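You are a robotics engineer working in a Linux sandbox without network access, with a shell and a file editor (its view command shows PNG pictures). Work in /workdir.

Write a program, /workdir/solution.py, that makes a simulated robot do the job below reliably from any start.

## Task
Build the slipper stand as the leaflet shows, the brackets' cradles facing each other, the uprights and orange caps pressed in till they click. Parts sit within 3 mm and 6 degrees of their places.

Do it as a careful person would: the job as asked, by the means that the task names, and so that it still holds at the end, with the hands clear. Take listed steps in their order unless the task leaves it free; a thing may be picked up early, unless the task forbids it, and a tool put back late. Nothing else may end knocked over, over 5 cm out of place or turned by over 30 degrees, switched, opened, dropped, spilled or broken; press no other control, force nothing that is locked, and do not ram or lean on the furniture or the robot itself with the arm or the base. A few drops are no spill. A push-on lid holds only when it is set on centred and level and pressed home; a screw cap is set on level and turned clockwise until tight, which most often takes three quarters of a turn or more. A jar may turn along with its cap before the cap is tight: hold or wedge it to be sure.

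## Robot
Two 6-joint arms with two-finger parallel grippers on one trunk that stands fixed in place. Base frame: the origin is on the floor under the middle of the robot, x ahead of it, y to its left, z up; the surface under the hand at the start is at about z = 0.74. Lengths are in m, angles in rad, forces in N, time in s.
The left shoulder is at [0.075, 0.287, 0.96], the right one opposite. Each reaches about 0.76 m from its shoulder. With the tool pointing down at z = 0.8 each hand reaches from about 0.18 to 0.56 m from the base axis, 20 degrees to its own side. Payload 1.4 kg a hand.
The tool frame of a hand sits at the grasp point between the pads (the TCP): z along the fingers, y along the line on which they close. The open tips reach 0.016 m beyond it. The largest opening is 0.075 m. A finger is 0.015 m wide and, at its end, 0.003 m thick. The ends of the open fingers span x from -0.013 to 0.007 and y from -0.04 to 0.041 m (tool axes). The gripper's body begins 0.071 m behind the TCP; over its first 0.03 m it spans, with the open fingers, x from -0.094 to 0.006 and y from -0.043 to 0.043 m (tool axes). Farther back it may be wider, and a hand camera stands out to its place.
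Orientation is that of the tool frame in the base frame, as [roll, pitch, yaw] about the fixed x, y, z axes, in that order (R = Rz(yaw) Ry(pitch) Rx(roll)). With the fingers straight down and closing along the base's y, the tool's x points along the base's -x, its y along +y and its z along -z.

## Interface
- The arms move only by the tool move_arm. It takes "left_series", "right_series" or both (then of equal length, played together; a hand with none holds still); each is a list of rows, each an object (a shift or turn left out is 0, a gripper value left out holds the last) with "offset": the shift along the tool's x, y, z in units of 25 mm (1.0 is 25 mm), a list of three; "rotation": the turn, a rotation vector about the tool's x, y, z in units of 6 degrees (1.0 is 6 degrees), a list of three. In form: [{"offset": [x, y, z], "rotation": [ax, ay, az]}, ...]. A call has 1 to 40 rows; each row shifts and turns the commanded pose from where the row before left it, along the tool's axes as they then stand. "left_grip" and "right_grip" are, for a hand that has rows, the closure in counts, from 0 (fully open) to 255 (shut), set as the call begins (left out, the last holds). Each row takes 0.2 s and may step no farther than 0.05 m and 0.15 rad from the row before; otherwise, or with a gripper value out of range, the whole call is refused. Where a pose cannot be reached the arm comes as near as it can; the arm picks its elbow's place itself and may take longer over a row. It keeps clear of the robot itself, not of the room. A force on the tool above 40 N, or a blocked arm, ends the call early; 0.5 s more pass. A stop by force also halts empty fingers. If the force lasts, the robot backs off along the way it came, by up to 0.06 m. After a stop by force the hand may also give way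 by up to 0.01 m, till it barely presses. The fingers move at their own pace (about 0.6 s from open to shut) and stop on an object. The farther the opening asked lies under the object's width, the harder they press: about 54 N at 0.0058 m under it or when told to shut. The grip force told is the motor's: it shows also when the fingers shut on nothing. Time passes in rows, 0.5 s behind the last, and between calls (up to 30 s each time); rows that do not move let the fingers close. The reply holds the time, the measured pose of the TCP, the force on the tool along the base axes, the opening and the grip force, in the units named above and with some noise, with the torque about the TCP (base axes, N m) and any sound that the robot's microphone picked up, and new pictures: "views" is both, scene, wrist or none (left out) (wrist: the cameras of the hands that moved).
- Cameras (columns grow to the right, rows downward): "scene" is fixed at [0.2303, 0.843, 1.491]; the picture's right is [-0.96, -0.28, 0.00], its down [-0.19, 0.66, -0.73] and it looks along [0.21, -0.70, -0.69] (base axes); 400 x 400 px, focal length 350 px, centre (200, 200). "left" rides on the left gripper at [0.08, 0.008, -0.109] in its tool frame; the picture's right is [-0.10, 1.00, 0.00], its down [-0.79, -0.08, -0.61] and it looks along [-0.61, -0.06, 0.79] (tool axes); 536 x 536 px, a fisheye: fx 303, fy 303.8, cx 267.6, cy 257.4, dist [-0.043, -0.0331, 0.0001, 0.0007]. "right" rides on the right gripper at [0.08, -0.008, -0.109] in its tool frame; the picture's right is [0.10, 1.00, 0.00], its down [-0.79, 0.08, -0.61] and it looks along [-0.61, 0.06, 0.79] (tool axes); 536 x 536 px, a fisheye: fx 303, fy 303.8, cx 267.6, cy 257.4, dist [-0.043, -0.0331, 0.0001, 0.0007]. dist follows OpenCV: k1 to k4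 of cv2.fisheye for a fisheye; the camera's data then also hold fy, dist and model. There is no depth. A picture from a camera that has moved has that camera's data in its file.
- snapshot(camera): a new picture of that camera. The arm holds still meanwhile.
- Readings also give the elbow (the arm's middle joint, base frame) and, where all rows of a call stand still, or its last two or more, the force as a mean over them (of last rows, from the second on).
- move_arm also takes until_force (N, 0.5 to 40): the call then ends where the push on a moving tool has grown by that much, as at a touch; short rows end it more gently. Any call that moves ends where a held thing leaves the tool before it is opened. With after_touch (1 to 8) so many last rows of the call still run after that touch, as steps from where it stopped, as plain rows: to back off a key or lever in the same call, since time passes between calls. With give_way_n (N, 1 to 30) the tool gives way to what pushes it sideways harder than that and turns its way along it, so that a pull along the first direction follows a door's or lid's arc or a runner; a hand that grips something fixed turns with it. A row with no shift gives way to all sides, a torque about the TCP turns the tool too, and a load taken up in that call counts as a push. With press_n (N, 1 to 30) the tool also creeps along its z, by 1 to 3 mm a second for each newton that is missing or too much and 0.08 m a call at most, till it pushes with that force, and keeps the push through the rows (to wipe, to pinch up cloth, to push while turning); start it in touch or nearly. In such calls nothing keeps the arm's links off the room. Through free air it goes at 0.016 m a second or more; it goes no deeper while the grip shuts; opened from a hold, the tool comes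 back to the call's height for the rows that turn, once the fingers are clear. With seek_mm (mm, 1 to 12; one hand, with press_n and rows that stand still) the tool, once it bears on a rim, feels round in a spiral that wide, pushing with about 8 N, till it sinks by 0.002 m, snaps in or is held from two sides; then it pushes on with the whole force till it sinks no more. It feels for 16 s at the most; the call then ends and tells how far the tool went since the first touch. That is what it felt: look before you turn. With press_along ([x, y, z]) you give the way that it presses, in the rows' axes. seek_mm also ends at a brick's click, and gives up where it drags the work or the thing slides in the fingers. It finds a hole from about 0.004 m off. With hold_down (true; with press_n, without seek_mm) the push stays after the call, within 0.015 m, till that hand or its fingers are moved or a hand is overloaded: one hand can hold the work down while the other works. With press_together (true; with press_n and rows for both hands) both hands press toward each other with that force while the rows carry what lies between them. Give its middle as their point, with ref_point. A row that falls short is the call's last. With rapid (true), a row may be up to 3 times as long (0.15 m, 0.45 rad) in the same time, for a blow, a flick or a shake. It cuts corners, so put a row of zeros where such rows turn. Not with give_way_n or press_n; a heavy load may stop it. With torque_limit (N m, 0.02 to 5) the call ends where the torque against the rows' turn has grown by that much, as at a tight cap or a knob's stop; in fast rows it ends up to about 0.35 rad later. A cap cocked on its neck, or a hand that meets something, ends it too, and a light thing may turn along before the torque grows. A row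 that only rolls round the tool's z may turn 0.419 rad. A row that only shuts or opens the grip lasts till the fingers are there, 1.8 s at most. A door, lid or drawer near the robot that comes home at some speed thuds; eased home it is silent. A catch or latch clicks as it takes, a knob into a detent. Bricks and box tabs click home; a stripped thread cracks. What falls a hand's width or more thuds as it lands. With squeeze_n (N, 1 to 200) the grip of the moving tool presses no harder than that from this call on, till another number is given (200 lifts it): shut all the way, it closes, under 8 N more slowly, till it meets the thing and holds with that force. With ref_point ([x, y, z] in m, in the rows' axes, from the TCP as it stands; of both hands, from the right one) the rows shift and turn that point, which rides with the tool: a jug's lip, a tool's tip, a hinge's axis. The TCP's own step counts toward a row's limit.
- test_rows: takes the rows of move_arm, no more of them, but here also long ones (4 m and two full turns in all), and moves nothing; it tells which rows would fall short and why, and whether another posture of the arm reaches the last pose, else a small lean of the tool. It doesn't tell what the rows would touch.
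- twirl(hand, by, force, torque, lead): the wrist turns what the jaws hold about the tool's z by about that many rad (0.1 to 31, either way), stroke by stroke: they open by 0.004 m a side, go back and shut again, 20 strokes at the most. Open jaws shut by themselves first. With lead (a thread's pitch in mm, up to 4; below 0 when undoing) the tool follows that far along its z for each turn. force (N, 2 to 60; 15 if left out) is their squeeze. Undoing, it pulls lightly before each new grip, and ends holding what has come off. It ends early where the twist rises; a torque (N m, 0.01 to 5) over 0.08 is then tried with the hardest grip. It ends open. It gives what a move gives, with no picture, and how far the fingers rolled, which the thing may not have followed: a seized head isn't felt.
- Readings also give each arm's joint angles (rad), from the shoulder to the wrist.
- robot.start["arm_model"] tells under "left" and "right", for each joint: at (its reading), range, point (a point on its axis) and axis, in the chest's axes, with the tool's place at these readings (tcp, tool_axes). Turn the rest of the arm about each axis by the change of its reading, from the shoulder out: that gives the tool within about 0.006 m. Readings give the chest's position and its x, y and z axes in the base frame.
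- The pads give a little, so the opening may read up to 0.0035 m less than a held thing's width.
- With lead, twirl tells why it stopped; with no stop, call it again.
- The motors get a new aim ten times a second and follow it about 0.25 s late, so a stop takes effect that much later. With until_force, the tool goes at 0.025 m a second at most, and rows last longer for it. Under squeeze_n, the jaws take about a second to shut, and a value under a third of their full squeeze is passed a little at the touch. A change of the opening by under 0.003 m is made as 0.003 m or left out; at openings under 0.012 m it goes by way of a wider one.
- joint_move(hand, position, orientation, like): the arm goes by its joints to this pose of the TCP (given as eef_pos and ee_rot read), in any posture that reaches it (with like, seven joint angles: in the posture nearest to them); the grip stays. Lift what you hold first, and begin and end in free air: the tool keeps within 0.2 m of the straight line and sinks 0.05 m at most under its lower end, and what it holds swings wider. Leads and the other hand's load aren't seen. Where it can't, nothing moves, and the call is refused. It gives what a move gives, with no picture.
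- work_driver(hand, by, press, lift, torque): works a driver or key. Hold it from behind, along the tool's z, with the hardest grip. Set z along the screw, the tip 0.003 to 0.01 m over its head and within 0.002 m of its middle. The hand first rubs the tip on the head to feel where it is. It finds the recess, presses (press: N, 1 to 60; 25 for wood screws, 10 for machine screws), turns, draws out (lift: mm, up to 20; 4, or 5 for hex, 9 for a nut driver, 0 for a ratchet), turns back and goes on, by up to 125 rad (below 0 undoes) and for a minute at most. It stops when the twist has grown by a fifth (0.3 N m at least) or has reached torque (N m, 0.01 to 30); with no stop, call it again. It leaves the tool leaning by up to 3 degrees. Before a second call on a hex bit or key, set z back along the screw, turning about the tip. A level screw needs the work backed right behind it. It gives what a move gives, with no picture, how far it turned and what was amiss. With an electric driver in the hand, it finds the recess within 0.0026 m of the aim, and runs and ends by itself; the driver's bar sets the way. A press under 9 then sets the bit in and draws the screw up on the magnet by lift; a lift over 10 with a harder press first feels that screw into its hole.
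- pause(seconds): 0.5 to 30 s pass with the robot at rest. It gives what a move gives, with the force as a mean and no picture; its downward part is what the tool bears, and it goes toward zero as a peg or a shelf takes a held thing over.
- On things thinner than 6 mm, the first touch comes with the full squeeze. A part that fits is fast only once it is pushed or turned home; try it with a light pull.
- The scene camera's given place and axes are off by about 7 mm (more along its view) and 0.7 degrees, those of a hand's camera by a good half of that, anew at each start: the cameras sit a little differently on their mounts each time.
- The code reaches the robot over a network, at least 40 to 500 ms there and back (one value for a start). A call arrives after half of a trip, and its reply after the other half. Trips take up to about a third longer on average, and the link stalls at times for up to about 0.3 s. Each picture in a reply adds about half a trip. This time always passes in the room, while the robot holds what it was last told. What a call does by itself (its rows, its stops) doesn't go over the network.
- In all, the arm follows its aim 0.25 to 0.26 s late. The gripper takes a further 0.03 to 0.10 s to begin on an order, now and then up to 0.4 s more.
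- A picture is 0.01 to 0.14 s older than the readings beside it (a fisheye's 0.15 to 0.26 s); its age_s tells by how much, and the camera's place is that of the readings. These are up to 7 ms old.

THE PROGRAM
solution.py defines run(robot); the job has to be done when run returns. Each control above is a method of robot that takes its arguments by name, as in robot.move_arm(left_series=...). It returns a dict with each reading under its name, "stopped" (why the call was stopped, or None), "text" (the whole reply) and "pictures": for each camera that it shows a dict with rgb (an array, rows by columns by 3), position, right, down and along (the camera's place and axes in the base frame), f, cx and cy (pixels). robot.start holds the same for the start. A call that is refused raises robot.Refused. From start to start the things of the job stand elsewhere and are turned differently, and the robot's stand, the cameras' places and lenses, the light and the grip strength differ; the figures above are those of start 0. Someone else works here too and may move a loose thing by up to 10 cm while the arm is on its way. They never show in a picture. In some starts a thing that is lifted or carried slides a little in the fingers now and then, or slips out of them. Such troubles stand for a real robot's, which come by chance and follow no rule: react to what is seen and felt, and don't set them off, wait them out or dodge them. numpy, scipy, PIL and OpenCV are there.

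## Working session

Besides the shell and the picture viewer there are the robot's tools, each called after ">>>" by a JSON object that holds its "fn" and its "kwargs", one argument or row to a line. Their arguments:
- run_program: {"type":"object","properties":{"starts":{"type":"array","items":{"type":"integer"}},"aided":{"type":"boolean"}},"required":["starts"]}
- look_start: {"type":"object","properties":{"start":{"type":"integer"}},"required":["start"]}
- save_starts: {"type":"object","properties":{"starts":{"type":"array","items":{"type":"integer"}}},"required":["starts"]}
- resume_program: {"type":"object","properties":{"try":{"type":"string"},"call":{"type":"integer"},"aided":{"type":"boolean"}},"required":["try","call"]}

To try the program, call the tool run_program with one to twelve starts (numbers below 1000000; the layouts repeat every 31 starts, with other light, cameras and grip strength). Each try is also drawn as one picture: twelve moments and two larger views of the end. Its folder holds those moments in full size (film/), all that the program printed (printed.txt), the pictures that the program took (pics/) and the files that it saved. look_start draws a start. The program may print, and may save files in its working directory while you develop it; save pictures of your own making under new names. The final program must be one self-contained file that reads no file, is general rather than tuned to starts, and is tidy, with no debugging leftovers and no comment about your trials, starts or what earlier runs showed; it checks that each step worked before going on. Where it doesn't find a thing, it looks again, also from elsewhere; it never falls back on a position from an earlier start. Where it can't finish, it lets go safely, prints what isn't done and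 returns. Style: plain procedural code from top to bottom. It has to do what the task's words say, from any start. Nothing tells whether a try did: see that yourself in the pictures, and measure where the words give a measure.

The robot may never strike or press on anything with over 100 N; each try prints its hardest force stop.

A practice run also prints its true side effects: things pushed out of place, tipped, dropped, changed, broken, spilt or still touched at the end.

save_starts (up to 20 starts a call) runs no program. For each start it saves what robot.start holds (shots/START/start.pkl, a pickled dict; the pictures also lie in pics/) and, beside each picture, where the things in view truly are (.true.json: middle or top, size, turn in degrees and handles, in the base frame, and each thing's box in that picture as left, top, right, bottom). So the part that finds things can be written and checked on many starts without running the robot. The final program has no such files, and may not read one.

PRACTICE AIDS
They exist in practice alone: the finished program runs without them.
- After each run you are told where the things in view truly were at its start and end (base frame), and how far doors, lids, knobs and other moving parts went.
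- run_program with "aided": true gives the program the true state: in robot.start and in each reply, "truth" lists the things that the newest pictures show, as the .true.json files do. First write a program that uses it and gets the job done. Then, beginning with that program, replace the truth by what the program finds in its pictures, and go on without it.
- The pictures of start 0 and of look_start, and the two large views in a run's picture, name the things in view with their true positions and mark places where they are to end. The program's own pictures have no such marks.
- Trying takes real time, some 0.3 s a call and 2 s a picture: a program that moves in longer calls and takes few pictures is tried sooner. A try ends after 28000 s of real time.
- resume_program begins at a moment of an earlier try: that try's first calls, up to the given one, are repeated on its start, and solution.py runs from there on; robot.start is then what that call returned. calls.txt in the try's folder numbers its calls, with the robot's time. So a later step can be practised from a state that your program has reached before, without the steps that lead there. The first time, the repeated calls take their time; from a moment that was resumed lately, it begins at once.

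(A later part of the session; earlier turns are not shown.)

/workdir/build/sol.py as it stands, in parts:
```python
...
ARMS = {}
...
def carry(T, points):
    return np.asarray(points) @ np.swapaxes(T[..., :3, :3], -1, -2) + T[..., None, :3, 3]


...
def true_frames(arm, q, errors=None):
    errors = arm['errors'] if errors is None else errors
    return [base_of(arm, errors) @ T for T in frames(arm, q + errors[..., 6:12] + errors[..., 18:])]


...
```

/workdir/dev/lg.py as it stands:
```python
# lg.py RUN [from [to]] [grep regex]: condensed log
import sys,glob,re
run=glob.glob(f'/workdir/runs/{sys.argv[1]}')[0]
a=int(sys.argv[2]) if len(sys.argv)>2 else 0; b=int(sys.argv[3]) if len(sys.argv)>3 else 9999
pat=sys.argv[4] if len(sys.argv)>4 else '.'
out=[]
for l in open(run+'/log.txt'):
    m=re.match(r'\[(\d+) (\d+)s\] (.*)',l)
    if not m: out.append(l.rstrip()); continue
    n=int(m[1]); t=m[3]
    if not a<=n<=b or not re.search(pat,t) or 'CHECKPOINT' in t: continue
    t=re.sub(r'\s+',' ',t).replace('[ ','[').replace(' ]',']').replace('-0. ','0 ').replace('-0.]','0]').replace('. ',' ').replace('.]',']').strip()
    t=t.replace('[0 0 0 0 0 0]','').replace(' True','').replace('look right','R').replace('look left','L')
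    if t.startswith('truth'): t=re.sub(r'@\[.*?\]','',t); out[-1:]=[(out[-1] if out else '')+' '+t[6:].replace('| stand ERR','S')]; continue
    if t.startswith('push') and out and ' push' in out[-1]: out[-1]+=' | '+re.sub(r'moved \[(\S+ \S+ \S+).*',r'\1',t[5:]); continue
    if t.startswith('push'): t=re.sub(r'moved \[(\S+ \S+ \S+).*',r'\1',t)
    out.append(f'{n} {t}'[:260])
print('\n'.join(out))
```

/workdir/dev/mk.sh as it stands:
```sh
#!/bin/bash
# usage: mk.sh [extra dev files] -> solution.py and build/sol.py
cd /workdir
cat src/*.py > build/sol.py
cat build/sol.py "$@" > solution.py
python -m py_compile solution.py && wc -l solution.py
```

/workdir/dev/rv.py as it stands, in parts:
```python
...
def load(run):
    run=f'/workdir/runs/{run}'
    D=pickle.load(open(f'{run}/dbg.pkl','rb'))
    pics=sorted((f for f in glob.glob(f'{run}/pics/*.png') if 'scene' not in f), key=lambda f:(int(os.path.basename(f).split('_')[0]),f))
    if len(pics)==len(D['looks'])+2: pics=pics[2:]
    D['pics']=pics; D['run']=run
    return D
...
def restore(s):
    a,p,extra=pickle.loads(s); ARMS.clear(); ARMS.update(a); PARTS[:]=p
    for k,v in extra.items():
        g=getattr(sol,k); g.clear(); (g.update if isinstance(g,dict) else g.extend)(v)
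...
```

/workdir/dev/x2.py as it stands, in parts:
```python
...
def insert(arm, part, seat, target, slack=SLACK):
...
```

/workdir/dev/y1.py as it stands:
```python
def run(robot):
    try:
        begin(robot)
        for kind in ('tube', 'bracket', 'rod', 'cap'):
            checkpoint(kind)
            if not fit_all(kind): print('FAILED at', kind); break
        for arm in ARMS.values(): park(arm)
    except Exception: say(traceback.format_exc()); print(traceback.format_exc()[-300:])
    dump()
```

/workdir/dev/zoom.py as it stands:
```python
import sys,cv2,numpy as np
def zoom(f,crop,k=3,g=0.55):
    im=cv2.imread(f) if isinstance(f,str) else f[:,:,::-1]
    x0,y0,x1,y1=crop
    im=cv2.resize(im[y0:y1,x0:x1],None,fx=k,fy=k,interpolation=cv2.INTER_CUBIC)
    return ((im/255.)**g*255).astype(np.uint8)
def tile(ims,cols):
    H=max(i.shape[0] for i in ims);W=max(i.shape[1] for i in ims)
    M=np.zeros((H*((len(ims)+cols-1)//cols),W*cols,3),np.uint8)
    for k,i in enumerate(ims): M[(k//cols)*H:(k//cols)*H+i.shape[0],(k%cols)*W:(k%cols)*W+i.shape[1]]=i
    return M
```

```bash
cd /workdir; python dev/lg.py 012_start30 0 9999 'PLAN|MOVED|PUT|PRESS|LOST|INSPECT|SEARCH|PICK|heard' | cut -c1-190
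```

```text
17 PICK_OUT 3 cpu 6 bracket10 [35, -215, 0, 0, 0, 10, 0, 10, 0]; bracket11 [111, -274, -2, 0, 0, 10, -1, -10, 0]; cap12 [-53, -295, 15, 0, 0, 10, 0, 10, 0]; cap13 [-30, -347, 16, 0, 0, 10, 0
17 PLAN tube2 right cost 13.9 grasp [-2 0 2 11 130 -5] to [125 150 101 0 0 50] final cpu 1
28 PICK w 0.0119
53 PRESS False
54 PUT
57 TEXT move_arm heard: snap
58 PRESS
62 MOVED tube2 clicked fresh
62 PLAN tube4 right cost 11.6 grasp [-1 0 33 13 150 -4] to [-62 146 101 0 0 60] final cpu 1
72 PICK w 0.0119
98 PRESS False
99 PUT
102 TEXT move_arm heard: snap
103 PRESS
107 MOVED tube4 clicked fresh
107 PLAN tube3 right cost 11.6 grasp [-1 0 33 13 150 -4] to [125 -150 101 0 0 20] final cpu 0
116 PICK w 0.0119
147 PRESS False
148 PUT
150 TEXT move_arm heard: snap
151 PRESS
155 MOVED tube3 clicked fresh
155 PLAN tube5 right cost 11.6 grasp [-1 0 33 13 150 -4] to [-64 -149 101 0 0 20] final cpu 0
166 PICK w 0.0119
187 PRESS False
206 PRESS False
207 PUT
212 PRESS False
216 MOVED tube5 fresh
218 PRESS_HOME None
222 LOST tube5
222 PICK_OUT 2 cpu 1 tube5 None;
222 INSPECT tube5 [([-93, -106, 21, -8, 5, -4, -6, -8, 1], 0), ([-107, -97, 25, 7, -6, 4, 6, 8, 0], 0), ([-91, -106, 14, -3, 2, 9, -6, -8, 0], 0)]
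226 PICK_OUT 2 cpu 1 tube5 [-79, -117, 37, 7, -5, 4, 6, 8, 1];
226 SEARCH
226 PLAN tube5 right cost 13.5 grasp [-2 0 62 -12 140 4] to [-63 -149 101 0 0 0] final cpu 0
230 INSPECT tube5 [([-78, -118, 33, 7, -5, 4, 6, 8, -1], (55.1)), ([-79, -117, 34, -7, 5, -5, -6, -8, 0], 0), ([-79, -117, 37, -4, 3, 9, 6, 8, 0], 0)] ERR[1.2 -0.7 -4.4]@[-79 -117 37] y-146.
230 PLAN tube5 right cost 14.8 grasp [-2 -1 62 -24 138 9] to [-63 -150 101 0 0 -10] final cpu 0
242 PICK w 0.0119
267 PRESS False
268 PUT
273 PRESS False
277 MOVED tube5 fresh
296 TEXT move_arm heard: snap
297 PRESS
298 PRESS_HOME None
298 PLAN bracket11 right cost 13.7 grasp [26 -2 19 -179 0 16] to [32 -148 156 0 0 -180] final cpu 0
302 INSPECT bracket11 [([110, -274, -1, 0, 0, 10, -1, -10, 0], (134.6)), ([111, -274, 39, 0, 0, -10, -1, -10, 0], (57.3)), ([111, -269, -1, 0, -1, 10, 1, 10, 1], (15.8))] ERR[-0.2 -0.5 1.1]@
302 PLAN bracket11 right cost 13.5 grasp [26 -2 19 -179 0 16] to [32 -149 156 0 0 -180] final cpu 0
313 PICK w 0.0214
336 PRESS False
337 PUT
341 MOVED bracket11 fresh
341 PLAN bracket10 right cost 27.0 grasp [-95 -5 50 -110 -110 -30] to [-127 -61 0 0 0 -109] cpu 3
345 INSPECT bracket10 [([35, -217, 1, 0, 0, 10, 0, 10, 0], (121.4)), ([35, -222, 1, 0, 2, 10, 0, -10, 2], (26.8)), ([36, -220, 37, 0, 0, -10, 0, 10, 0], 0)] ERR[0.5 -1.5 1]@[35 -215 20] y-90
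345 PLAN bracket10 right cost 27.2 grasp [-95 -5 50 -110 -110 -30] to [-127 -61 0 0 0 -109] cpu 4
356 PICK w 0.0218
366 PUT
370 MOVED bracket10 fresh
370 PLAN bracket10 left cost 13.4 grasp [-27 -2 19 0 160 0] to [32 151 156 0 0 0] final cpu 0
385 PICK w 0.0214
410 PRESS False
411 PUT
415 MOVED bracket10 fresh
415 PLAN rod8 left cost 10.8 grasp [-4 0 -60 0 90 0] to [94 1 178 84 39 -39] final cpu 1
423 PICK w 0.0105
460 PUT
464 MOVED rod8 fresh
464 PLAN rod8 right cost 9.7 grasp [-4 1 100 122 -11 122] to [95 2 178 84 39 -39] final cpu 1
478 PICK w 0.0109
500 PUT
504 MOVED rod8 fresh
504 PLAN rod8 right cost 9.7 grasp [-4 0 100 127 0 127] to [97 -1 178 81 47 -47] final cpu 1
515 PICK w 0.0105
595 PUT
599 MOVED rod8 fresh
599 PLAN rod8 right cost 9.7 grasp [-4 -1 100 -122 -11 -122] to [97 -10 178 78 54 -54] final cpu 1
612 PICK w 0.0105
745 PUT
749 MOVED rod8 fresh
749 PLAN rod8 right cost 9.7 grasp [-4 -1 100 -116 -21 -116] to [98 -12 178 74 62 -62] final cpu 1
758 PICK w 0.0109
795 PUT
799 MOVED rod8 fresh
799 PLAN rod7 left cost 10.7 grasp [-4 0 -80 0 90 0] to [57 -9 178 81 46 -47] final cpu 1
810 PICK w 0.0105
880 PUT
884 MOVED rod7 fresh
884 PLAN rod7 right cost 9.5 grasp [-4 -1 100 -122 -11 -122] to [57 1 178 74 61 -62] final cpu 1
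897 PICK w 0.0105
946 PUT
950 MOVED rod7 fresh
950 PLAN rod7 right cost 9.5 grasp [-4 -1 100 -116 -21 -116] to [58 -4 178 70 69 -70] final cpu 1
958 PICK w 0.0105
984 PUT
988 MOVED rod7 fresh
988 PLAN rod7 right cost 9.5 grasp [-4 -1 100 -116 -21 -116] to [58 -3 178 70 69 -70] final cpu 1
996 PICK w 0.0105
1065 PUT
1069 MOVED rod7 fresh
1069 PLAN rod9 left cost 10.7 grasp [-4 0 -60 0 90 0] to [16 -1 178 81 47 -47] final cpu 0
1080 PICK w 0.0105
1103 PUT
1107 MOVED rod9 fresh
1107 PLAN rod6 left cost 11.1 grasp [-4 1 -60 8 90 -8] to [-26 2 178 84 39 -39] final cpu 0
1116 PICK w 0.0105
1162 PUT
1166 MOVED rod6 fresh
1166 PLAN rod6 left cost 9.3 grasp [-4 0 -100 0 90 0] to [-26 3 178 78 54 -55] final cpu 0
1174 PICK w 0.0105
1188 PUT
1192 MOVED rod6 fresh
1192 PLAN rod6 left cost 9.3 grasp [-4 -1 -100 -8 90 8] to [-24 3 178 74 61 -63] final cpu 0
1202 PICK w 0.0105
1217 PUT
1221 MOVED rod6 fresh
1221 PLAN rod6 left cost 9.3 grasp [-4 -1 -100 -16 89 16] to [-24 3 178 70 69 -70] final cpu 0
1230 PICK w 0.0105
1245 PUT
1249 MOVED rod6 fresh
1249 PLAN rod6 right cost 9.3 grasp [-4 -1 100 -116 -21 -116] to [-24 3 178 70 69 -70] final cpu 0
1261 PICK w 0.0105
1321 PUT
1325 MOVED rod6 fresh
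1325 PLAN rod6 left cost 9.3 grasp [-3 -2 -100 -24 88 24] to [-24 2 178 65 76 -77] final cpu 0
1340 PICK w 0.0105
1359 PUT
1363 MOVED rod6 fresh
1363 PLAN rod6 left cost 9.3 grasp [-3 -3 -100 -31 86 31] to [-24 4 178 59 83 -84] final cpu 0
1373 PICK w 0.0105
1390 PUT
1394 MOVED rod6 fresh
1394 PLAN rod6 left cost 9.3 grasp [-3 -3 -100 -31 86 31] to [-24 4 178 60 83 -84] final cpu 0
1404 PICK w 0.0105
1420 PUT
1424 MOVED rod6 fresh
1424 PLAN rod6 left cost 9.3 grasp [-3 -3 -100 -31 86 31] to [-23 4 178 60 83 -85] final cpu 0
1434 PICK w 0.0105
1486 PUT
1490 MOVED rod6 fresh
1490 PLAN rod6 left cost 9.3 grasp [-3 -3 -100 -39 84 39] to [-22 4 178 54 90 -92] final cpu 0
1501 PICK w 0.0105
1523 PUT
1527 MOVED rod6 fresh
1527 PLAN rod6 right cost 9.3 grasp [-3 -3 100 -98 -45 -98] to [-20 6 178 54 90 -92] final cpu 0
1536 PICK w 0.0105
1566 PUT
1570 MOVED rod6 fresh
1570 PLAN rod6 right cost 9.3 grasp [-3 -3 100 -98 -45 -98] to [-20 5 178 54 90 -92] final cpu 0
1581 PICK w 0.0105
1596 PUT
1600 MOVED rod6 fresh
1600 PLAN cap14 left cost 12.5 grasp [-3 7 8 77 110 -36] to [144 149 201 0 0 48] final cpu 0
1604 INSPECT cap14 [([-125, -285, 20, 0, 0, 10, 0, 10, 0], (25.0)), ([-125, -285, 20, 0, 0, 10, 0, 10, 0], 0)] ERR[-0.8 -0.2 0]@[-124 -285 16] y-90.0 t0
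1604 PLAN cap14 left cost 12.5 grasp [-3 7 8 77 110 -36] to [144 151 201 0 0 48] final cpu 0
1622 PICK w 0.0221
1635 PRESS False
1636 PUT
1639 TEXT move_arm heard: snap
1640 PRESS
1644 MOVED cap14 clicked fresh
1644 PLAN cap13 right cost 10.0 grasp [-6 1 10 12 140 -4] to [-46 157 201 0 0 38] final cpu 0
1649 INSPECT cap13 [([-30, -347, 15, 0, 0, 10, 0, 10, 0], (30.6)), ([-30, -348, 13, 0, 8, 6, -10, 0, 0], 0), ([-29, -347, 13, -6, -6, 6, 7, -7, 0], 0)] ERR[-0.8 -0.1 -0.5]@[-29 -347 12] y-11
1649 PLAN cap13 right cost 10.0 grasp [-6 1 10 12 140 -4] to [-46 156 201 0 0 38] final cpu 0
1659 PICK w 0.0218
1682 PRESS False
1698 PRESS False
1716 PRESS False
1717 PUT
1723 PRESS False
1727 MOVED cap13 fresh
1746 TEXT move_arm heard: snap
1747 PRESS
1748 PRESS_HOME None
1748 PLAN cap12 right cost 10.1 grasp [-6 0 10 0 140 0] to [133 -150 201 0 0 8] final cpu 0
1753 INSPECT cap12 [([-53, -295, 16, 0, 0, 10, 0, 10, 0], (23.0)), ([-53, -295, 13, 0, -8, 6, 10, 0, 0], 0), ([-53, -296, 13, -1, 8, 6, -10, -1, 0], 0)] ERR[-1.1 0.1 -0.2]@[-52 -295 12] y60.
1753 PLAN cap12 right cost 10.1 grasp [-6 0 10 0 140 0] to [133 -150 201 0 0 8] final cpu 0
1764 PICK w 0.0218
1782 PRESS False
1783 PUT
1789 PRESS False
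1793 MOVED cap12 fresh
  File "solution.py", line 1650, in run
    if not fit_all(kind): print('FAILED at', kind); break
           ~~~~~~~^^^^^^
  File "solution.py", line 1488, in fit_all
    make_move(move)
    ~~~~~~~~~^^^^^^
  File "solution.py", line 1617, in _make_move
    if DBG['t'] > 2600: raise Exception('too long')
                        ^^^^^^^^^^^^^^^^^^^^^^^^^^^
Exception: too long
```

```bash
cd /workdir; python dev/lg.py 012_start30 415 520 | cut -c1-230
```

```text
415 L 0.98 jump [0.2 0.3 -0.3] stand [-0.3 -0.3 0] | bracket10 129/164 [-1.1 -0.7 -0.6 -0.3 -0.9 -0.1] bracket10 ERR[-0.8 0.3 -0.6] y-90.0 t0 S[-0.5 -0.1 0]
415 MOVED bracket10 fresh
415 PLAN rod8 left cost 10.8 grasp [-4 0 -60 0 90 0] to [94 1 178 84 39 -39] final cpu 1
416 travel left 6s miss [1.4 -0.7 2.5] q [-2 36 95 51 -1 -6] w 0.0286
417 L 0.89 jump [0.7 -2.2 1] stand [-0.2 0.8 0] | rod8 143/149 [0 0.1 0 0 0.1 -0.1] rod8 ERR[0 0.1 0] y0.0 t11 | stand (unseen)
419 L 0.83 jump [0.1 -0.6 0.1] stand [-0.3 0.6 0] | rod8 135/146 [0 0.2 0.1 0 0.2 0.1] rod8 ERR[0 0.3 0.1] y0.0 t11 | stand (unseen)
420 settle [0.5 -0.6 -1.4 0 0 0] -> [0.5 -0.6 -1.4 0 0 0] n 0
421 settle [0.5 -0.6 -7.4 0 0 0] -> [0.9 -0.4 -0.5 0.1 -0.3 -0.1] n 1
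423 PICK w 0.0105
424 L 0.87 jump [1 -0.4 -0.6] stand [-0.2 0 0] | rod8 100/102 [0.5 0.3 -0.5 0 -1.3 -0.2] rod8 ERR[-0.2 0 1.2] y0.0 t11 | stand (unseen)
425 travel left 9s miss [-0.2 -3.8 0.7] q [-39 51 45 53 -25 54] w 0.0105
426 L 0.97 jump [-0.1 1.5 -2.1] stand [0.9 -1.4 0] | rod8 95/110 [-0.2 -0.2 0.6 0 1.3 0.3] rod8 ERR[-0.7 -0.1 0.8] y-90.0 t28 S[-0.3 0 0]
427 settle [2.4 -6.1 -13 -1.5 -1.1 -0.8] -> [0.9 0.1 -2.1 -0.5 -1.5 -0.2] n 1
428 L 0.97 jump [0.5 0.9 0] stand [0.3 -0.4 0.1] | rod8 99/106 [0 -0.1 0.3 0 0.5 0.1] rod8 ERR[0.7 -0.1 0.6] y-91.0 t27 S[0 -0.4 0]
433 settle [0.3 0.6 -7.8 -0.7 -1.8 0] -> [-0.2 0.1 -0.2 0.1 -2.9 -0.2] n 5
442 lower (-0.4 0.1 -18.6) (-0.0 -0.0 -15.4) (0.3 0.6 -11.8) (0.2 0.6 -11.6) (0.2 0.6 -6.8) (1.1 2.6 -6.2) (0.8 4.1 -4.4) (0.8 3.9 -4.6) (0.8 3.8 -4.4) end [0.8 3.8 -4.4 0.3 -4.5 -0.1] F [-3.7 1.3 4.7]
443 L 0.88 jump [-0.1 -0.6 0.5] stand [0.5 0.4 -0.3] | rod8 72/99 [-0.5 0.2 -0.5 0 -0.9 -0.3] rod8 ERR[0.4 -1.3 -0.7] y-91.0 t24 S[0.5 -1 0]
445 L 0.91 jump [-0.1 0.1 -1.5] stand [0 0.5 -0.1] | rod8 90/109 [0.1 -0.1 -0.5 0 -0.4 0.2] rod8 ERR[0.3 -0.7 -1.3] y-92.0 t24 S[0.5 -0.6 0]
446 settle [1.3 5.7 -0.3 1.3 -4.9 0.4] -> [1.1 -0.4 2.1 0.4 -5.5 0] n 1
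447 L 0.96 jump [-0.7 -1.7 -0.6] stand [0.9 0.9 0.3] | rod8 74/76 [0 -0.1 -0.3 0 -0.3 0] rod8 ERR[1.1 0.8 -1.3] y-92.0 t23 S[1.4 0.3 0]@[3
453 settle [0.3 2.3 -1.8 0.8 -5.7 0.8] -> [0.4 -1.5 2.5 -0.4 -5.5 -0.1] n 6 False
459 lower (0.1 -0.0 -14.9) (1.2 -0.7 -4.8) (0.8 -1.0 -2.0) (0.7 -1.0 -0.2) (0.7 -1.0 0.2) (0.5 -1.3 0.2) end [0.5 -1.3 0.2 -0.1 -6.8 -0.1] F [-1.5 -1.2 2.6]
460 refit rod8 65/94 -> 65/94 
460 L 0.84 jump [0.2 0.8 -0.3] stand [0.2 0.3 0.2] | rod8 65/94 [-0.3 -0.1 -0.2 0 -0.1 0.1] rod8 ERR[0.2 0.1 -0.4] y-91.0 t22 S[0.6 0.6 0]@[3
460 PUT
461 push 0 -0.3 0.3 1.2
464 refit rod8 57/100 -> 65/75 [-6.2 6.8 -3.8 0.3 0.6 0.5]
464 L 0.94 jump [0.9 -0.5 -0.2] stand [-1.3 -0.1 -0.3] | rod8 65/75 [-7.3 5.9 -4.1 0 0.7 0] rod8 ERR[-7.2 7.4 -3.6] y-90.0 t17 S[-0.7 0.5 0]
464 MOVED rod8 fresh
464 PLAN rod8 right cost 9.7 grasp [-4 1 100 122 -11 122] to [95 2 178 84 39 -39] final cpu 1
467 travel right 22s miss [-0.9 -1.7 -2.7] q [29 34 67 51 14 -65] w 0.0275
468 refit rod8 38/94 -> 82/97 [8.1 -0.4 2.3 4.4 -1.9 1.7]
468 R 0.78 jump [-1.2 1.1 -0.1] stand [0.1 -1.1 0] | rod8 82/97 [8.2 -1.5 2.3 4.4 -1.9 1.8] rod8 ERR[1 5.9 -1.2] y-90.0 t17 S[-0.6 -0.6 0]
470 refit rod8 54/82 -> 75/90 [0.6 -0.6 -1.2 -4 1.1 -1.7]
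470 R 0.64 jump [-1 1.4 -1.2] stand [0.4 -1.6 -0.1] | rod8 75/90 [1.6 -2.3 -0.6 -4.2 1.1 -2.2] rod8 ERR[2.6 3.6 -1.8] y-90.0 t17 S[-0.2 -2.2 0]
474 settle [1 0.9 -3.2 0.2 0.3 0] -> [-0.3 0.2 0.9 0.2 -0.1 0.6] n 3
476 settle [1.2 0.2 -4.9 0.2 -0.1 0.6] -> [-0.3 -0.4 -0.6 0.3 -0.2 0.6] n 2
478 PICK w 0.0109
479 refit rod8 41/64 -> 46/63 [-6.4 2.1 14 9.5 0.8 5]
479 R 0.83 jump [-0.5 -0.6 -0.2] stand [1.3 0.6 0.2] | rod8 46/63 [-0.3 -0.5 -15.6 -1 -11 -0.1] rod8 ERR[-5.4 2.2 12] y-91.0 t17 S[0.1 -0.7 0]
480 travel right 3s miss [-0.2 -5.3 -2.6] q [30 43 54 58 24 -63] w 0.0109
481 refit rod8 35/64 -> 37/64 [-0.1 -0.1 0.1 0 0 0]
481 R 0.94 jump [-0.1 0.4 0.9] stand [0 -0.4 0.1] | rod8 37/64 [0.5 0.5 0.1 0 0 -0.2] rod8 ERR[-5.6 3.7 9] y-94.0 t20 S[0.1 -1 0]
487 settle [3.2 -4.7 -21.8 -1.3 0.1 -0.9] -> [-3.4 0.8 -1.1 -0.3 -1.1 0.6] n 6
488 refit rod8 37/65 -> 64/67 [7.1 -4.6 -14.6 -9.8 0.1 -5.2]
488 R 0.94 jump [0.2 0.9 0.5] stand [0.1 -1.4 0] | rod8 64/67 [1.9 0.6 17.6 0.1 11.5 0] rod8 ERR[6.5 -3.8 -13.7] y-94.0 t17 S[0.2 -2.5 0]
494 settle [-26.6 7.2 33.1 9.2 -1.1 6.3] -> [3.4 1.2 2.4 0.2 -8.5 -0.2] n 6 False
499 lower (2.0 0.9 -7.1) (1.7 0.7 -4.1) (0.7 0.5 -1.1) (0.6 0.5 -0.7) (0.3 0.4 -0.6) end [0.3 0.4 -0.6 -0.1 -9.6 0] F [0.1 0.1 4.7]
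500 R 0.66 jump [-0.9 0.4 -0.1] stand [0.4 -0.6 0] | rod8 28/39 [0 0.3 -0.2 0 -0.1 -0.3] rod8 ERR[5 -1.4 -14.8] y-87.0 t10 S[0.6 -3.1 0]
500 PUT
501 push 0 -0.3 0.4 4.6
504 R 0.81 jump [0.2 -1 0.8] stand [-0.1 1.2 0.1] | rod8 82/83 [-0.2 1.3 -0.4 0.5 0.1 -0.3] rod8 ERR[-1.5 -0.7 5.2] y-90.0 t15 S[0.5 -1.9 0]
504 MOVED rod8 fresh
504 PLAN rod8 right cost 9.7 grasp [-4 0 100 127 0 127] to [97 -1 178 81 47 -47] final cpu 1
505 travel right 5s miss [-2.7 2 0] q [27 33 67 50 14 -67] w 0.0269
506 refit rod8 53/79 -> 54/79 [0.1 0.3 -0.3 0.3 -0.1 0.2]
506 R 0.67 jump [-0.9 -0.2 -1.5] stand [-0.2 0.2 0.1] | rod8 54/79 [-0.2 1.1 -0.7 0.6 -0.2 0.4] rod8 ERR[-1.7 0.5 4.5] y-90.0 t15 S[0.3 -1.6 0]
508 refit rod8 66/96 -> 68/86 [0.9 10.4 -2.7 0.9 0.2 0.6]
508 R 0.69 jump [-0.2 0.9 1] stand [0.4 -0.9 -0.1] | rod8 68/86 [1.9 10.1 -2.9 1.6 0.1 0.4] rod8 ERR[0.3 10.5 1.5] y-90.0 t15 S[0.7 -2.6 0]
509 settle [1 -1.8 -0.5 0.4 -0.3 -0.3] -> [1 -1.8 -0.5 0.4 -0.3 -0.3] n 0
513 settle [2.6 -1.6 -6.3 0.4 -0.3 -0.3] -> [-0.7 -0.5 -0.2 -0.3 -0.3 0.3] n 4
515 PICK w 0.0105
516 refit rod8 20/58 -> 25/59 
516 R 0.80 jump [-0.8 0.3 -0.8] stand [-0.2 -0.6 -0.2] | rod8 25/59  rod8 ERR[0.7 9.1 1] y-90.0 t16 S[0.4 -3.2 0]
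517 travel right 3s miss [-1.2 1.3 2.4] q [25 42 54 59 11 -67] w 0.0105
518 refit rod8 27/59 -> 52/59 [2.7 -2.5 -7 -5.5 0.6 -2]
518 R 0.69 jump [-0.4 0.5 0.7] stand [-0.1 -0.5 0.2] | rod8 52/59 [2.6 0.2 8 -0.6 6.2 -0.2] rod8 ERR[3.8 6.5 -8.2] y-91.0 t21 S[0.4 -3.7 0]
  File "solution.py", line 1650, in run
    if not fit_all(kind): print('FAILED at', kind); break
           ~~~~~~~^^^^^^
  File "solution.py", line 1488, in fit_all
    make_move(move)
    ~~~~~~~~~^^^^^^
  File "solution.py", line 1617, in _make_move
    if DBG['t'] > 2600: raise Exception('too long')
                        ^^^^^^^^^^^^^^^^^^^^^^^^^^^
Exception: too long
```

```bash
cd /workdir; nproc; free -g | head -2; cat dev/see.py dev/rv.py dev/bench.py dev/util.py; python dev/lg.py 012_start11 17 60 | cut -c1-230 | head -50
```

```text
2
               total        used        free      shared  buff/cache   available
Mem:               3           0           3           0           0           3
# see.py RUN n n n ... [-k scale] : overlay of looks -> v/a.png
import sys; sys.path.insert(0,'/workdir/dev')
from rv import *
if os.path.exists('/workdir/v/a.png'): os.remove('/workdir/v/a.png')
D=load(sys.argv[1]); ims=[]
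args=sys.argv[2:]; zoomed='z' in args; raw='raw' in args
for n in [int(a) for a in args if a.isdigit()]:
    arm,v=at(D,n); print(n,arm['hand'],'%.2f'%v['share'],[(p['kind'],p['number'],p['seen']) for p in PARTS if p['arm'] is arm])
    B=known_bodies(); k=3 if zoomed else 1
    im=plain(v,k) if raw else overlay(v,B+hand_bodies(arm),list(range(len(B))),k)
    if zoomed:
        p=arm['held']; c=carry(place_of(p),[TIPS[p['kind']]])[0] if p else tool_of(arm)[:3,3]
        im=crop(v,im,c,80,k)
    ims.append(im)
while len(ims)>3 and len(ims)%3: ims.append(0*ims[0])
cv2.imwrite('/workdir/v/a.png',np.vstack([np.hstack(ims[i:i+3]) for i in range(0,len(ims),3)]))
# review looks of a run
import sys; sys.path.insert(0,'/workdir/dev')
from util import *
from PIL import Image
import os
def load(run):
    run=f'/workdir/runs/{run}'
    D=pickle.load(open(f'{run}/dbg.pkl','rb'))
    pics=sorted((f for f in glob.glob(f'{run}/pics/*.png') if 'scene' not in f), key=lambda f:(int(os.path.basename(f).split('_')[0]),f))
    if len(pics)==len(D['looks'])+2: pics=pics[2:]
    D['pics']=pics; D['run']=run
    return D
def picture(f):
    j=json.load(open(f[:-4]+'.json')); j['rgb']=np.array(Image.open(f).convert('RGB')); return j
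def restore(s):
    a,p,extra=pickle.loads(s); ARMS.clear(); ARMS.update(a); PARTS[:]=p
    for k,v in extra.items():
        g=getattr(sol,k); g.clear(); (g.update if isinstance(g,dict) else g.extend)(v)
def upgrade():
    for p in PARTS:
        if 'firm' not in p: p['firm']=p['done'] or p['kind'] in('tube','rod') and p['pose'] is not None and p['arm'] is None and p['hold'] is None
def at(D,n,do=True,hand=None):
    """n: call number, or (None,k) for the k-th look"""
    k=n[1] if isinstance(n,tuple) else [i for i,l in enumerate(D['looks']) if l[0]==n and hand in (None,l[1])][0]
    _,hand,s,w=D['looks'][k]; restore(s); upgrade(); f=D['pics'][k]; assert hand in f,(f,hand)
    v=new_view(picture(f)); arm=ARMS[hand]
    if do: v['sure']=locate(arm,v,[PARTS[i-1] for i in w])
    else: v['camera']=camera_of(arm,arm['q'])
    return arm,v
def crop(v,im,p,r,k):
    u=project(v,carry(inv(v['camera']),[p]))[0]; u=np.clip(u,r,536-r).astype(int)
    return im[(u[1]-r)*k:(u[1]+r)*k,(u[0]-r)*k:(u[0]+r)*k]
def plain(v,k,g=0.7):
    im=cv2.resize(v['rgb'][:,:,::-1].astype(np.uint8),None,fx=k,fy=k,interpolation=cv2.INTER_CUBIC)
    return ((im/255.)**g*255).astype(np.uint8)
def wire(v,im,shape,T,k,col=(0,255,0)):
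    eye=carry(inv(T),[v['camera'][:3,3]])[0]
    for s in shape:
        front=s['planes'][:,:3]@eye+s['planes'][:,3]>0
        for a,b,f,g in s['edges']:
            if (front[f] or front[g]) and (front[f]!=front[g] or s['planes'][f,:3]@s['planes'][g,:3]<0.5):
                P=carry(T,np.linspace(s['corners'][a],s['corners'][b],max(2,int(norm(s['corners'][a]-s['corners'][b])/0.0015))))
                way=unit(P-v['camera'][:3,3]); d=cast([(shape,T)],v['camera'][:3,3],way)[0]
                P=P[d>norm(P-v['camera'][:3,3],axis=1)-0.0005]
                for u in project(v,carry(inv(v['camera']),P)): cv2.circle(im,tuple((((u+0.5)*k-0.5)*16).astype(int)),14,col,-1,cv2.LINE_AA,4)
    return im
# bench.py RUN... : replays every k-th look with the present locate
import sys,re; sys.path.insert(0,'/workdir/dev')
from rv import *
step=int(sys.argv[1])
for run in sys.argv[2:]:
    D=load(run); old={}
    for l in open(D['run']+'/log.txt'):
        m=re.match(r'\[(\d+) \S+ look \S+ \S+ (\S+)',l)
        if m: old[int(m[1])]=float(m[2])
    rows=[]; t=time.time()
    for k,(n,hand,s,w) in list(enumerate(D['looks']))[::step]:
        arm,v=at(D,(None,k),False)
        for p in PARTS:
            if 'firm' not in p: p['firm']=p['done'] or p['kind'] in('tube','rod') and p['pose'] is not None and p['arm'] is None and p['hold'] is None
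        locate(arm,v,[PARTS[i-1] for i in w])
        rows.append('%d:%.0f>%.0f'%(n,100*old[n],100*v['share'])+''.join('(%d/%d)'%p['seen'][::-1] for p in PARTS if p['arm'] is arm or p['number'] in w))
    print(run,'%.1fs/look'%((time.time()-t)/len(rows)),' '.join(rows))
import sys,pickle,types,time,json,glob; sys.path.insert(0,'/workdir/build'); sys.path.insert(0,'/workdir/dev')
import sol
from sol import *
from zoom import zoom,tile
np.set_printoptions(precision=1,suppress=True,linewidth=200)
def truth(s):
    D={}
    for f in glob.glob(f'/workdir/shots/{s}/pics/*.true.json'):
        j=json.load(open(f)); L=j if isinstance(j,list) else j.get('things',j)
        for t in L: D[t['name'],tuple(t['centre'])]=t
    L=list(D.values())
    r=min((t for t in L if t['name']=='shelf rod'),key=lambda t:t['centre'][1])
    return np.array(r['centre'])-[0,0.221,0.016],L
def overlay(view,bodies,use=None,k=2,g=0.7,found=True):
    im=cv2.resize(view['rgb'][:,:,::-1].astype(np.uint8),None,fx=k,fy=k,interpolation=cv2.INTER_CUBIC)
    im=((im/255.)**g*255).astype(np.uint8)
    E=expected_edges(view,bodies,use if use is not None else list(range(len(bodies))))
    off,w,_=find_edges(view,E,2.5)
    for u,o,ww in zip(E['pixels'],off,w):
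        cv2.circle(im,tuple((((u+0.5)*k-0.5)*16).astype(int)),int(16*0.45*k),(0,255,0) if ww>0 and abs(o)<1 else (255,0,255),-1,cv2.LINE_AA,4)
    return im
def six(T): return untwist(T)*np.r_[[1000]*3,[1/DEG]*3]
19 travel left 26s miss [1.6 -1.9 -4.3] q [-46 58 54 23 3 6] w 0.0304
20 L 0.90 jump [-1.4 3.3 -4.8] stand [0 0 0] | tube2 93/110 [0.4 -0.6 -0.2 0.4 0.4 0] tube2 ERR[0.4 -0.6 -0.2] y-90.0 t0 S[0.5 0.2 0]
22 L 0.94 jump [0.2 1.1 -0.7] stand [0 0 0] | tube2 106/110 [0 0.1 0 -0.1 0 0] tube2 ERR[0.4 -0.5 -0.2] y-90.0 t0 S[0.5 0.2 0]
26 settle [1.9 0.1 -3.7 0.1 0.1 0.1] -> [-0.5 0.7 1 0.5 0.1 0.2] n 3
30 settle [1.1 -1.2 -4.5 0.5 0.1 0.2] -> [-1.5 5.2 -6.7 1.2 0.7 0.4] n 4 False
32 PICK w 0.0122
33 refit tube2 50/73 -> 57/74 [-1.3 0.9 -4.5 -8.4 -7.2 -0.3]
33 L 0.95 jump [-0.7 3.9 -2.4] stand [0 0 0] | tube2 57/74 [3.7 -0.4 1.9 0 -12.1 0.3] tube2 ERR[-1.9 1.4 -5.6] y-90.0 t1 S[0.5 0.2 0]
34 travel left 6s miss [1.6 -0.2 10.5] q [0 43 71 32 -1 4] w 0.0122
35 L 0.89 jump [2.4 -4.4 1.1] stand [-0.4 0.1 -0.1] | tube2 61/71 [0.3 0.3 -0.4 0.2 0.7 -0.1] tube2 ERR[-5.1 0.8 -4.8] y-41.0 t13 S[0.1 0.3 0]
37 settle [2.8 4 -2.7 0.3 -2.1 0.9] -> [0.1 0 -1.5 0.2 -1.5 0.5] n 2
38 L 0.89 jump [-0.9 -0.3 -1.3] stand [-0.1 0.2 0] | tube2 54/72 [0 0 -0.3 0.1 0.1 0] tube2 ERR[-5.4 0.3 -6.1] y-40.0 t13 S[0 0.5 0]
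44 settle [1.8 0.5 -5.4 0.2 -1.8 0.4] -> [2.1 0.3 1.1 0.4 -1.2 0] n 6 False
52 lower (2.1 0.9 -17.4) (1.5 0.3 -15.3) (1.1 0.5 -12.2) (-2.1 -0.2 -12.0) (-6.9 -0.1 -9.8) (-7.9 2.3 -5.2) (-8.2 2.9 -5.2) (-8.5 2.8 -5.1) end [-8.5 2.8 -5.1 0.3 0.6 0.9] F [-3.2 0.3 6.9]
53 push 5 -1.5 1.6 -0.8 | 9 -1.5 0.3 -0.8 | 0 3.9 -1.2 2.2
55 PRESS False
56 L 0.86 jump [0.2 0.9 1.2] stand [0.2 0 -0.1] | tube2 43/57 [0.2 0.2 -0.3 0 0.3 0.1] tube2 ERR[-4.8 -0.1 -6.1] y-40.0 t10 S[0.1 0.6 -1]
58 refit tube2 47/72 -> 49/70 [-3 0.2 0.1 -0.2 -2.2 -0.1]
58 L 0.77 jump [-0.4 0.5 -1.1] stand [7.7 2.7 -2.5] | tube2 49/70 [2.4 0.2 -2.4 0.2 -1.6 0] tube2 ERR[-9.1 0.3 -6] y-40.0 t11 S[6.9 1.2 -8]
```

```bash
cd /workdir; dev/mk.sh dev/dbg.py dev/log.py dev/y1.py >/dev/null; python dev/see.py 012_start11 22 33 35 raw && cp v/a.png v/b.png && python dev/see.py 012_start11 22 33 35 && python -c "
import cv2,numpy as np
cv2.imwrite('/workdir/v/a.png',np.vstack([cv2.imread('/workdir/v/b.png'),cv2.imread('/workdir/v/a.png')]))"
```

```text
22 left 0.94 []
33 left 0.95 [('tube', 2, (np.int64(73), np.float64(55.0)))]
35 left 0.89 [('tube', 2, (np.int64(71), np.float64(61.0)))]
22 left 0.94 []
33 left 0.95 [('tube', 2, (np.int64(73), np.float64(55.0)))]
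35 left 0.89 [('tube', 2, (np.int64(71), np.float64(61.0)))]
```

View /workdir/v/a.png

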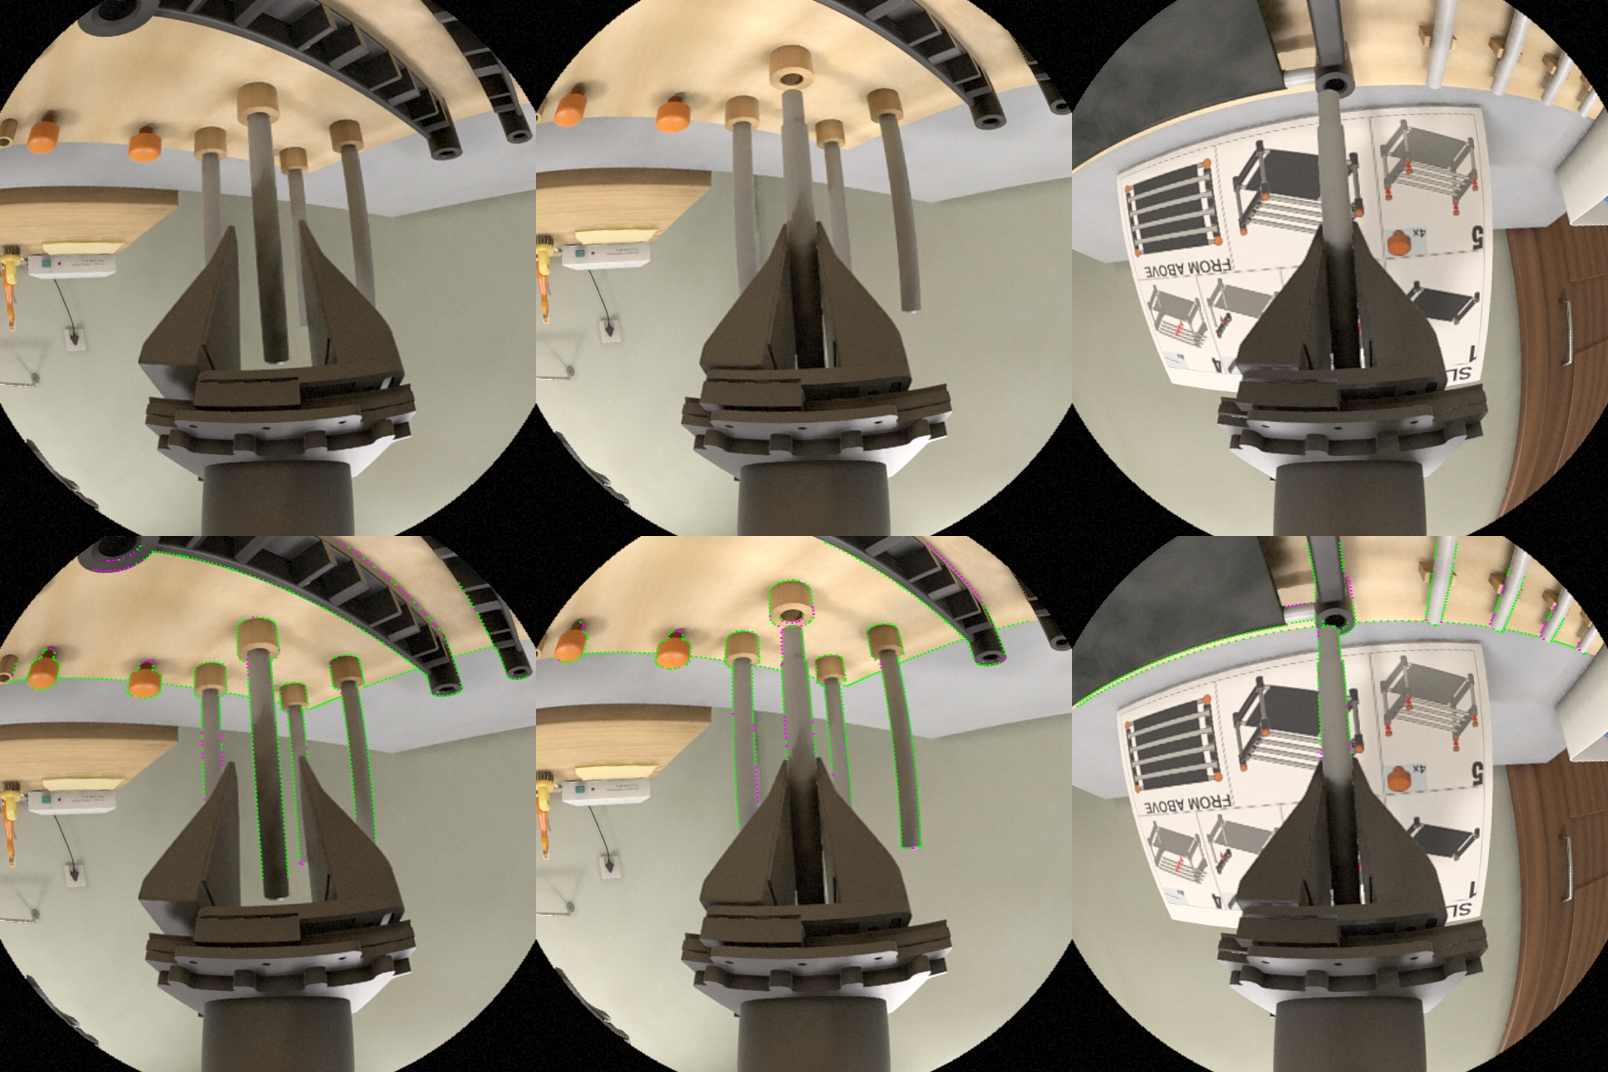

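```bash
cd /workdir; cat > dev/slides.py <<'E'
# true centre of held parts in the tool frame, per hold episode (tool pose as the program had it at the next look-free call)
import sys,re; sys.path.insert(0,'/workdir/dev')
from rv import *
for run in sys.argv[1:]:
    D=load(run); calls={c[0]:c for c in D['calls']}; board=D['board']; ep=None; out=[]
    print('==',run)
    looks=D['looks']
    for k,(n,hand,s,w) in enumerate(looks):
        restore(s); arm=ARMS[hand]; p=arm['held']
        if p is None:
            if out: print(ep,' '.join(out)); out=[]
            continue
        # errors after this look = those stored at the next look of the same hand
        nxt=[l for l in looks[k+1:] if l[1]==hand][:1]
        if not nxt: continue
        e=pickle.loads(nxt[0][2])[0][hand]['errors']
        T=true_frames(arm,arm['q'],e)[6]
        kind=p['kind']; cc={'bracket':(0,-0.0006,0.02025),'cap':(0,0,-0.00375)}.get(kind,(0,0,0))
        if not out: h0=p['hold'].copy(); ep='%d %s%d'%(n,kind,p['number'])
        c=carry(T@h0,[cc])[0]
        L=[t for t in calls[n][2].get('truth',[]) if kind in t['name']]
        if not L: out.append('?'); continue
        t=min(L,key=lambda t:norm(np.array(t['centre'])-board-c))
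        d=(np.array(t['centre'])-board-c)*1000
        tilt=np.degrees(np.arccos(np.clip((T@h0)[2,2],-1,1)))
        out.append('(%.0f %.0f %.0f t%.0f/%s)'%(*d,tilt,t['tilt']))
E
python dev/slides.py 010_start1 010_start14 010_start27 010_start30 010_start8 | cut -c1-260; python - <<'E'
import pickle
D=pickle.load(open('/workdir/runs/012_start30/dbg.pkl','rb'))
for t in D['truth'][:12]: print(t)
E
```

```text
== 010_start1
47 tube5 (60 -6 -1 t3/4) (23 -12 -4 t2/1) (23 -11 -4 t2/2) (38 6 -3 t4/4) (29 -8 -5 t6/4) (30 -8 -3 t8/6) (31 -9 -10 t1/3) (38 -10 1 t4/4) (37 -8 -2 t8/7) (31 -7 -10 t10/8) (19 -24 -3 t9/8) (24 -27 -1 t3/4) (16 -14 -13 t3/3) (13 -15 -15 t3/3) (-11 -22 -11 t3/0
== 010_start14
30 tube2 (-2 0 -0 t1/1) (-2 -2 1 t0/1) (-2 -2 1 t1/0) (-3 -2 1 t1/0)
72 tube2 (-1 -0 -1 t0/1) (-1 -2 0 t1/2) (-1 -2 -0 t1/2) (-1 0 1 t1/1)
115 tube3 (-1 -1 -0 t1/1) (-0 -0 2 t1/1) (-1 -1 2 t1/1) (-0 -1 1 t0/0) (-0 -1 1 t1/0) (-1 -0 1 t2/2) (-0 -1 1 t2/2)
171 tube4 (0 1 -1 t0/1) (-1 -1 1 t0/1) (0 -1 0 t1/2) (-0 -1 1 t1/2) (-0 0 1 t1/2) (-1 0 1 t2/2) (-0 -2 1 t2/2) (-1 -1 1 t2/2) (0 -1 0 t3/3) (-1 0 2 t3/3) (-0 -0 1 t2/3) (-1 0 2 t3/3) (-1 -0 1 t4/4) (0 -1 8 t5/5) (11 -8 -2 t4/6) (11 -8 -1 t1/3) (11 -9 -0 t1/4) 
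300 tube5 (-1 0 -3 t1/1) (1 -6 -1 t1/0) (2 -5 -1 t0/1) (1 -5 -1 t1/2)
== 010_start27
30 tube2 (-2 1 -3 t1/2) (-2 -1 -0 t0/1) (-2 -2 1 t1/1) (-2 -0 0 t1/1)
81 tube4 (-3 -0 -1 t2/1) (-1 -2 -1 t0/1) (0 -2 -1 t1/1) (1 -4 -0 t0/0)
125 tube3 (-0 1 -1 t1/0) (0 0 1 t0/0) (0 -0 -0 t0/0) (0 -0 1 t1/1)
176 tube5 (1 1 -1 t1/1) (1 -1 1 t1/1) (-0 -0 1 t1/1) (1 -1 1 t0/0)
229 bracket11 (-0 -1 -0 t2/1) (0 -1 1 t1/1)
260 bracket11 (0 -2 -2 t2/2) (-2 -0 -1 t1/0) (0 -1 0 t1/2) (0 -2 -0 t0/0)
== 010_start30
33 tube2 (-2 1 -1 t1/1) (-4 -3 2 t1/1) (-4 -3 -0 t2/2) (-3 -3 1 t1/0)
80 tube4 (-1 3 -0 t1/0) (-2 -2 1 t1/1) (-2 -1 1 t0/1) (-1 -3 1 t1/1)
121 tube3 (-1 -0 -0 t1/0) (-1 -1 1 t0/1) (-1 -1 0 t1/1) (-2 1 2 t1/1)
168 tube5 (-4 0 -3 t1/0) (-2 -3 -2 t3/2) (-2 -3 -0 t1/1) (-2 -3 -0 t1/1)
218 bracket11 (1 1 -1 t3/3) (0 -1 0 t0/0) (0 -2 2 t1/0) (0 -1 1 t0/1) (0 -1 1 t1/1) (-0 0 2 t0/1) (0 -2 2 t1/0)
277 bracket10 (1 -4 -0 t1/1) (-1 -1 1 t1/1)
305 bracket10 (1 0 -1 t3/2)
331 bracket10 (0 -1 -3 t2/1) (3 -0 -2 t0/1) (2 0 -2 t1/2) (2 -1 -2 t1/1)
== 010_start8
30 tube2 (-3 -0 -1 t1/1) (-1 -3 -0 t2/2) (-1 -2 0 t2/1) (-2 -1 1 t1/2)
78 tube3 (-2 2 -3 t1/0) (4 -2 4 t2/1) (3 0 3 t1/1) (2 -0 3 t2/2)
127 tube5 (2 0 0 t0/0) (3 -0 0 t1/1) (2 -0 -1 t2/2) (3 0 1 t2/2)
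167 tube4 (2 -0 0 t1/1) (2 1 3 t0/1) (2 2 3 t1/1) (2 2 3 t1/0) (2 1 2 t1/0) (1 2 3 t1/1) (1 2 4 t1/0)
229 bracket10 (-1 1 -2 t0/1) (2 -1 -2 t1/1) (1 -0 -3 t1/1) (1 -1 -1 t0/0)
275 bracket11 (-2 -0 -4 t1/1) (-2 -0 -2 t0/0) (-1 -1 -2 t1/0) (-1 -1 -2 t1/0)
{'name': 'side bracket', 'centre': [0.52, 0.113, 0.928], 'size': [0.025, 0.214, 0.04], 'yaw': -92.0, 'tilt': 0, 'foot_top_z': [0.908, 0.948]}
{'name': 'side bracket', 'centre': [0.509, -0.186, 0.928], 'size': [0.025, 0.214, 0.04], 'yaw': 88.0, 'tilt': 0, 'foot_top_z': [0.908, 0.948]}
{'name': 'shelf rod', 'centre': [0.452, -0.034, 0.929], 'size': [0.306, 0.012, 0.012], 'yaw': -92.0, 'tilt': 34, 'foot_top_z': [0.921, 0.937]}
{'name': 'shelf rod', 'centre': [0.536, -0.038, 0.929], 'size': [0.306, 0.012, 0.012], 'yaw': -92.0, 'tilt': 34, 'foot_top_z': [0.921, 0.937]}
{'name': 'shelf rod', 'centre': [0.578, -0.038, 0.929], 'size': [0.306, 0.012, 0.012], 'yaw': -92.0, 'tilt': 11, 'foot_top_z': [0.922, 0.936]}
{'name': 'shelf rod', 'centre': [0.494, -0.036, 0.929], 'size': [0.306, 0.012, 0.012], 'yaw': -92.0, 'tilt': 11, 'foot_top_z': [0.922, 0.936]}
{'name': 'upright tube', 'centre': [0.615, 0.11, 0.853], 'size': [0.013, 0.013, 0.15], 'yaw': -40.0, 'tilt': 0, 'foot_top_z': [0.778, 0.928]}
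{'name': 'upright tube', 'centre': [0.604, -0.19, 0.853], 'size': [0.013, 0.013, 0.15], 'yaw': -78.0, 'tilt': 0, 'foot_top_z': [0.778, 0.928]}
{'name': 'upright tube', 'centre': [0.425, 0.117, 0.853], 'size': [0.013, 0.013, 0.15], 'yaw': -35.0, 'tilt': 0, 'foot_top_z': [0.778, 0.928]}
{'name': 'upright tube', 'centre': [0.414, -0.183, 0.853], 'size': [0.013, 0.013, 0.15], 'yaw': -133.0, 'tilt': 0, 'foot_top_z': [0.778, 0.928]}
{'name': 'corner cap', 'centre': [0.358, -0.422, 0.764], 'size': [0.024, 0.024, 0.024], 'yaw': 47.0, 'tilt': 93, 'foot_top_z': [0.746, 0.781]}
{'name': 'corner cap', 'centre': [0.615, 0.11, 0.95], 'size': [0.024, 0.024, 0.024], 'yaw': -42.0, 'tilt': 0, 'foot_top_z': [0.938, 0.962]}
```

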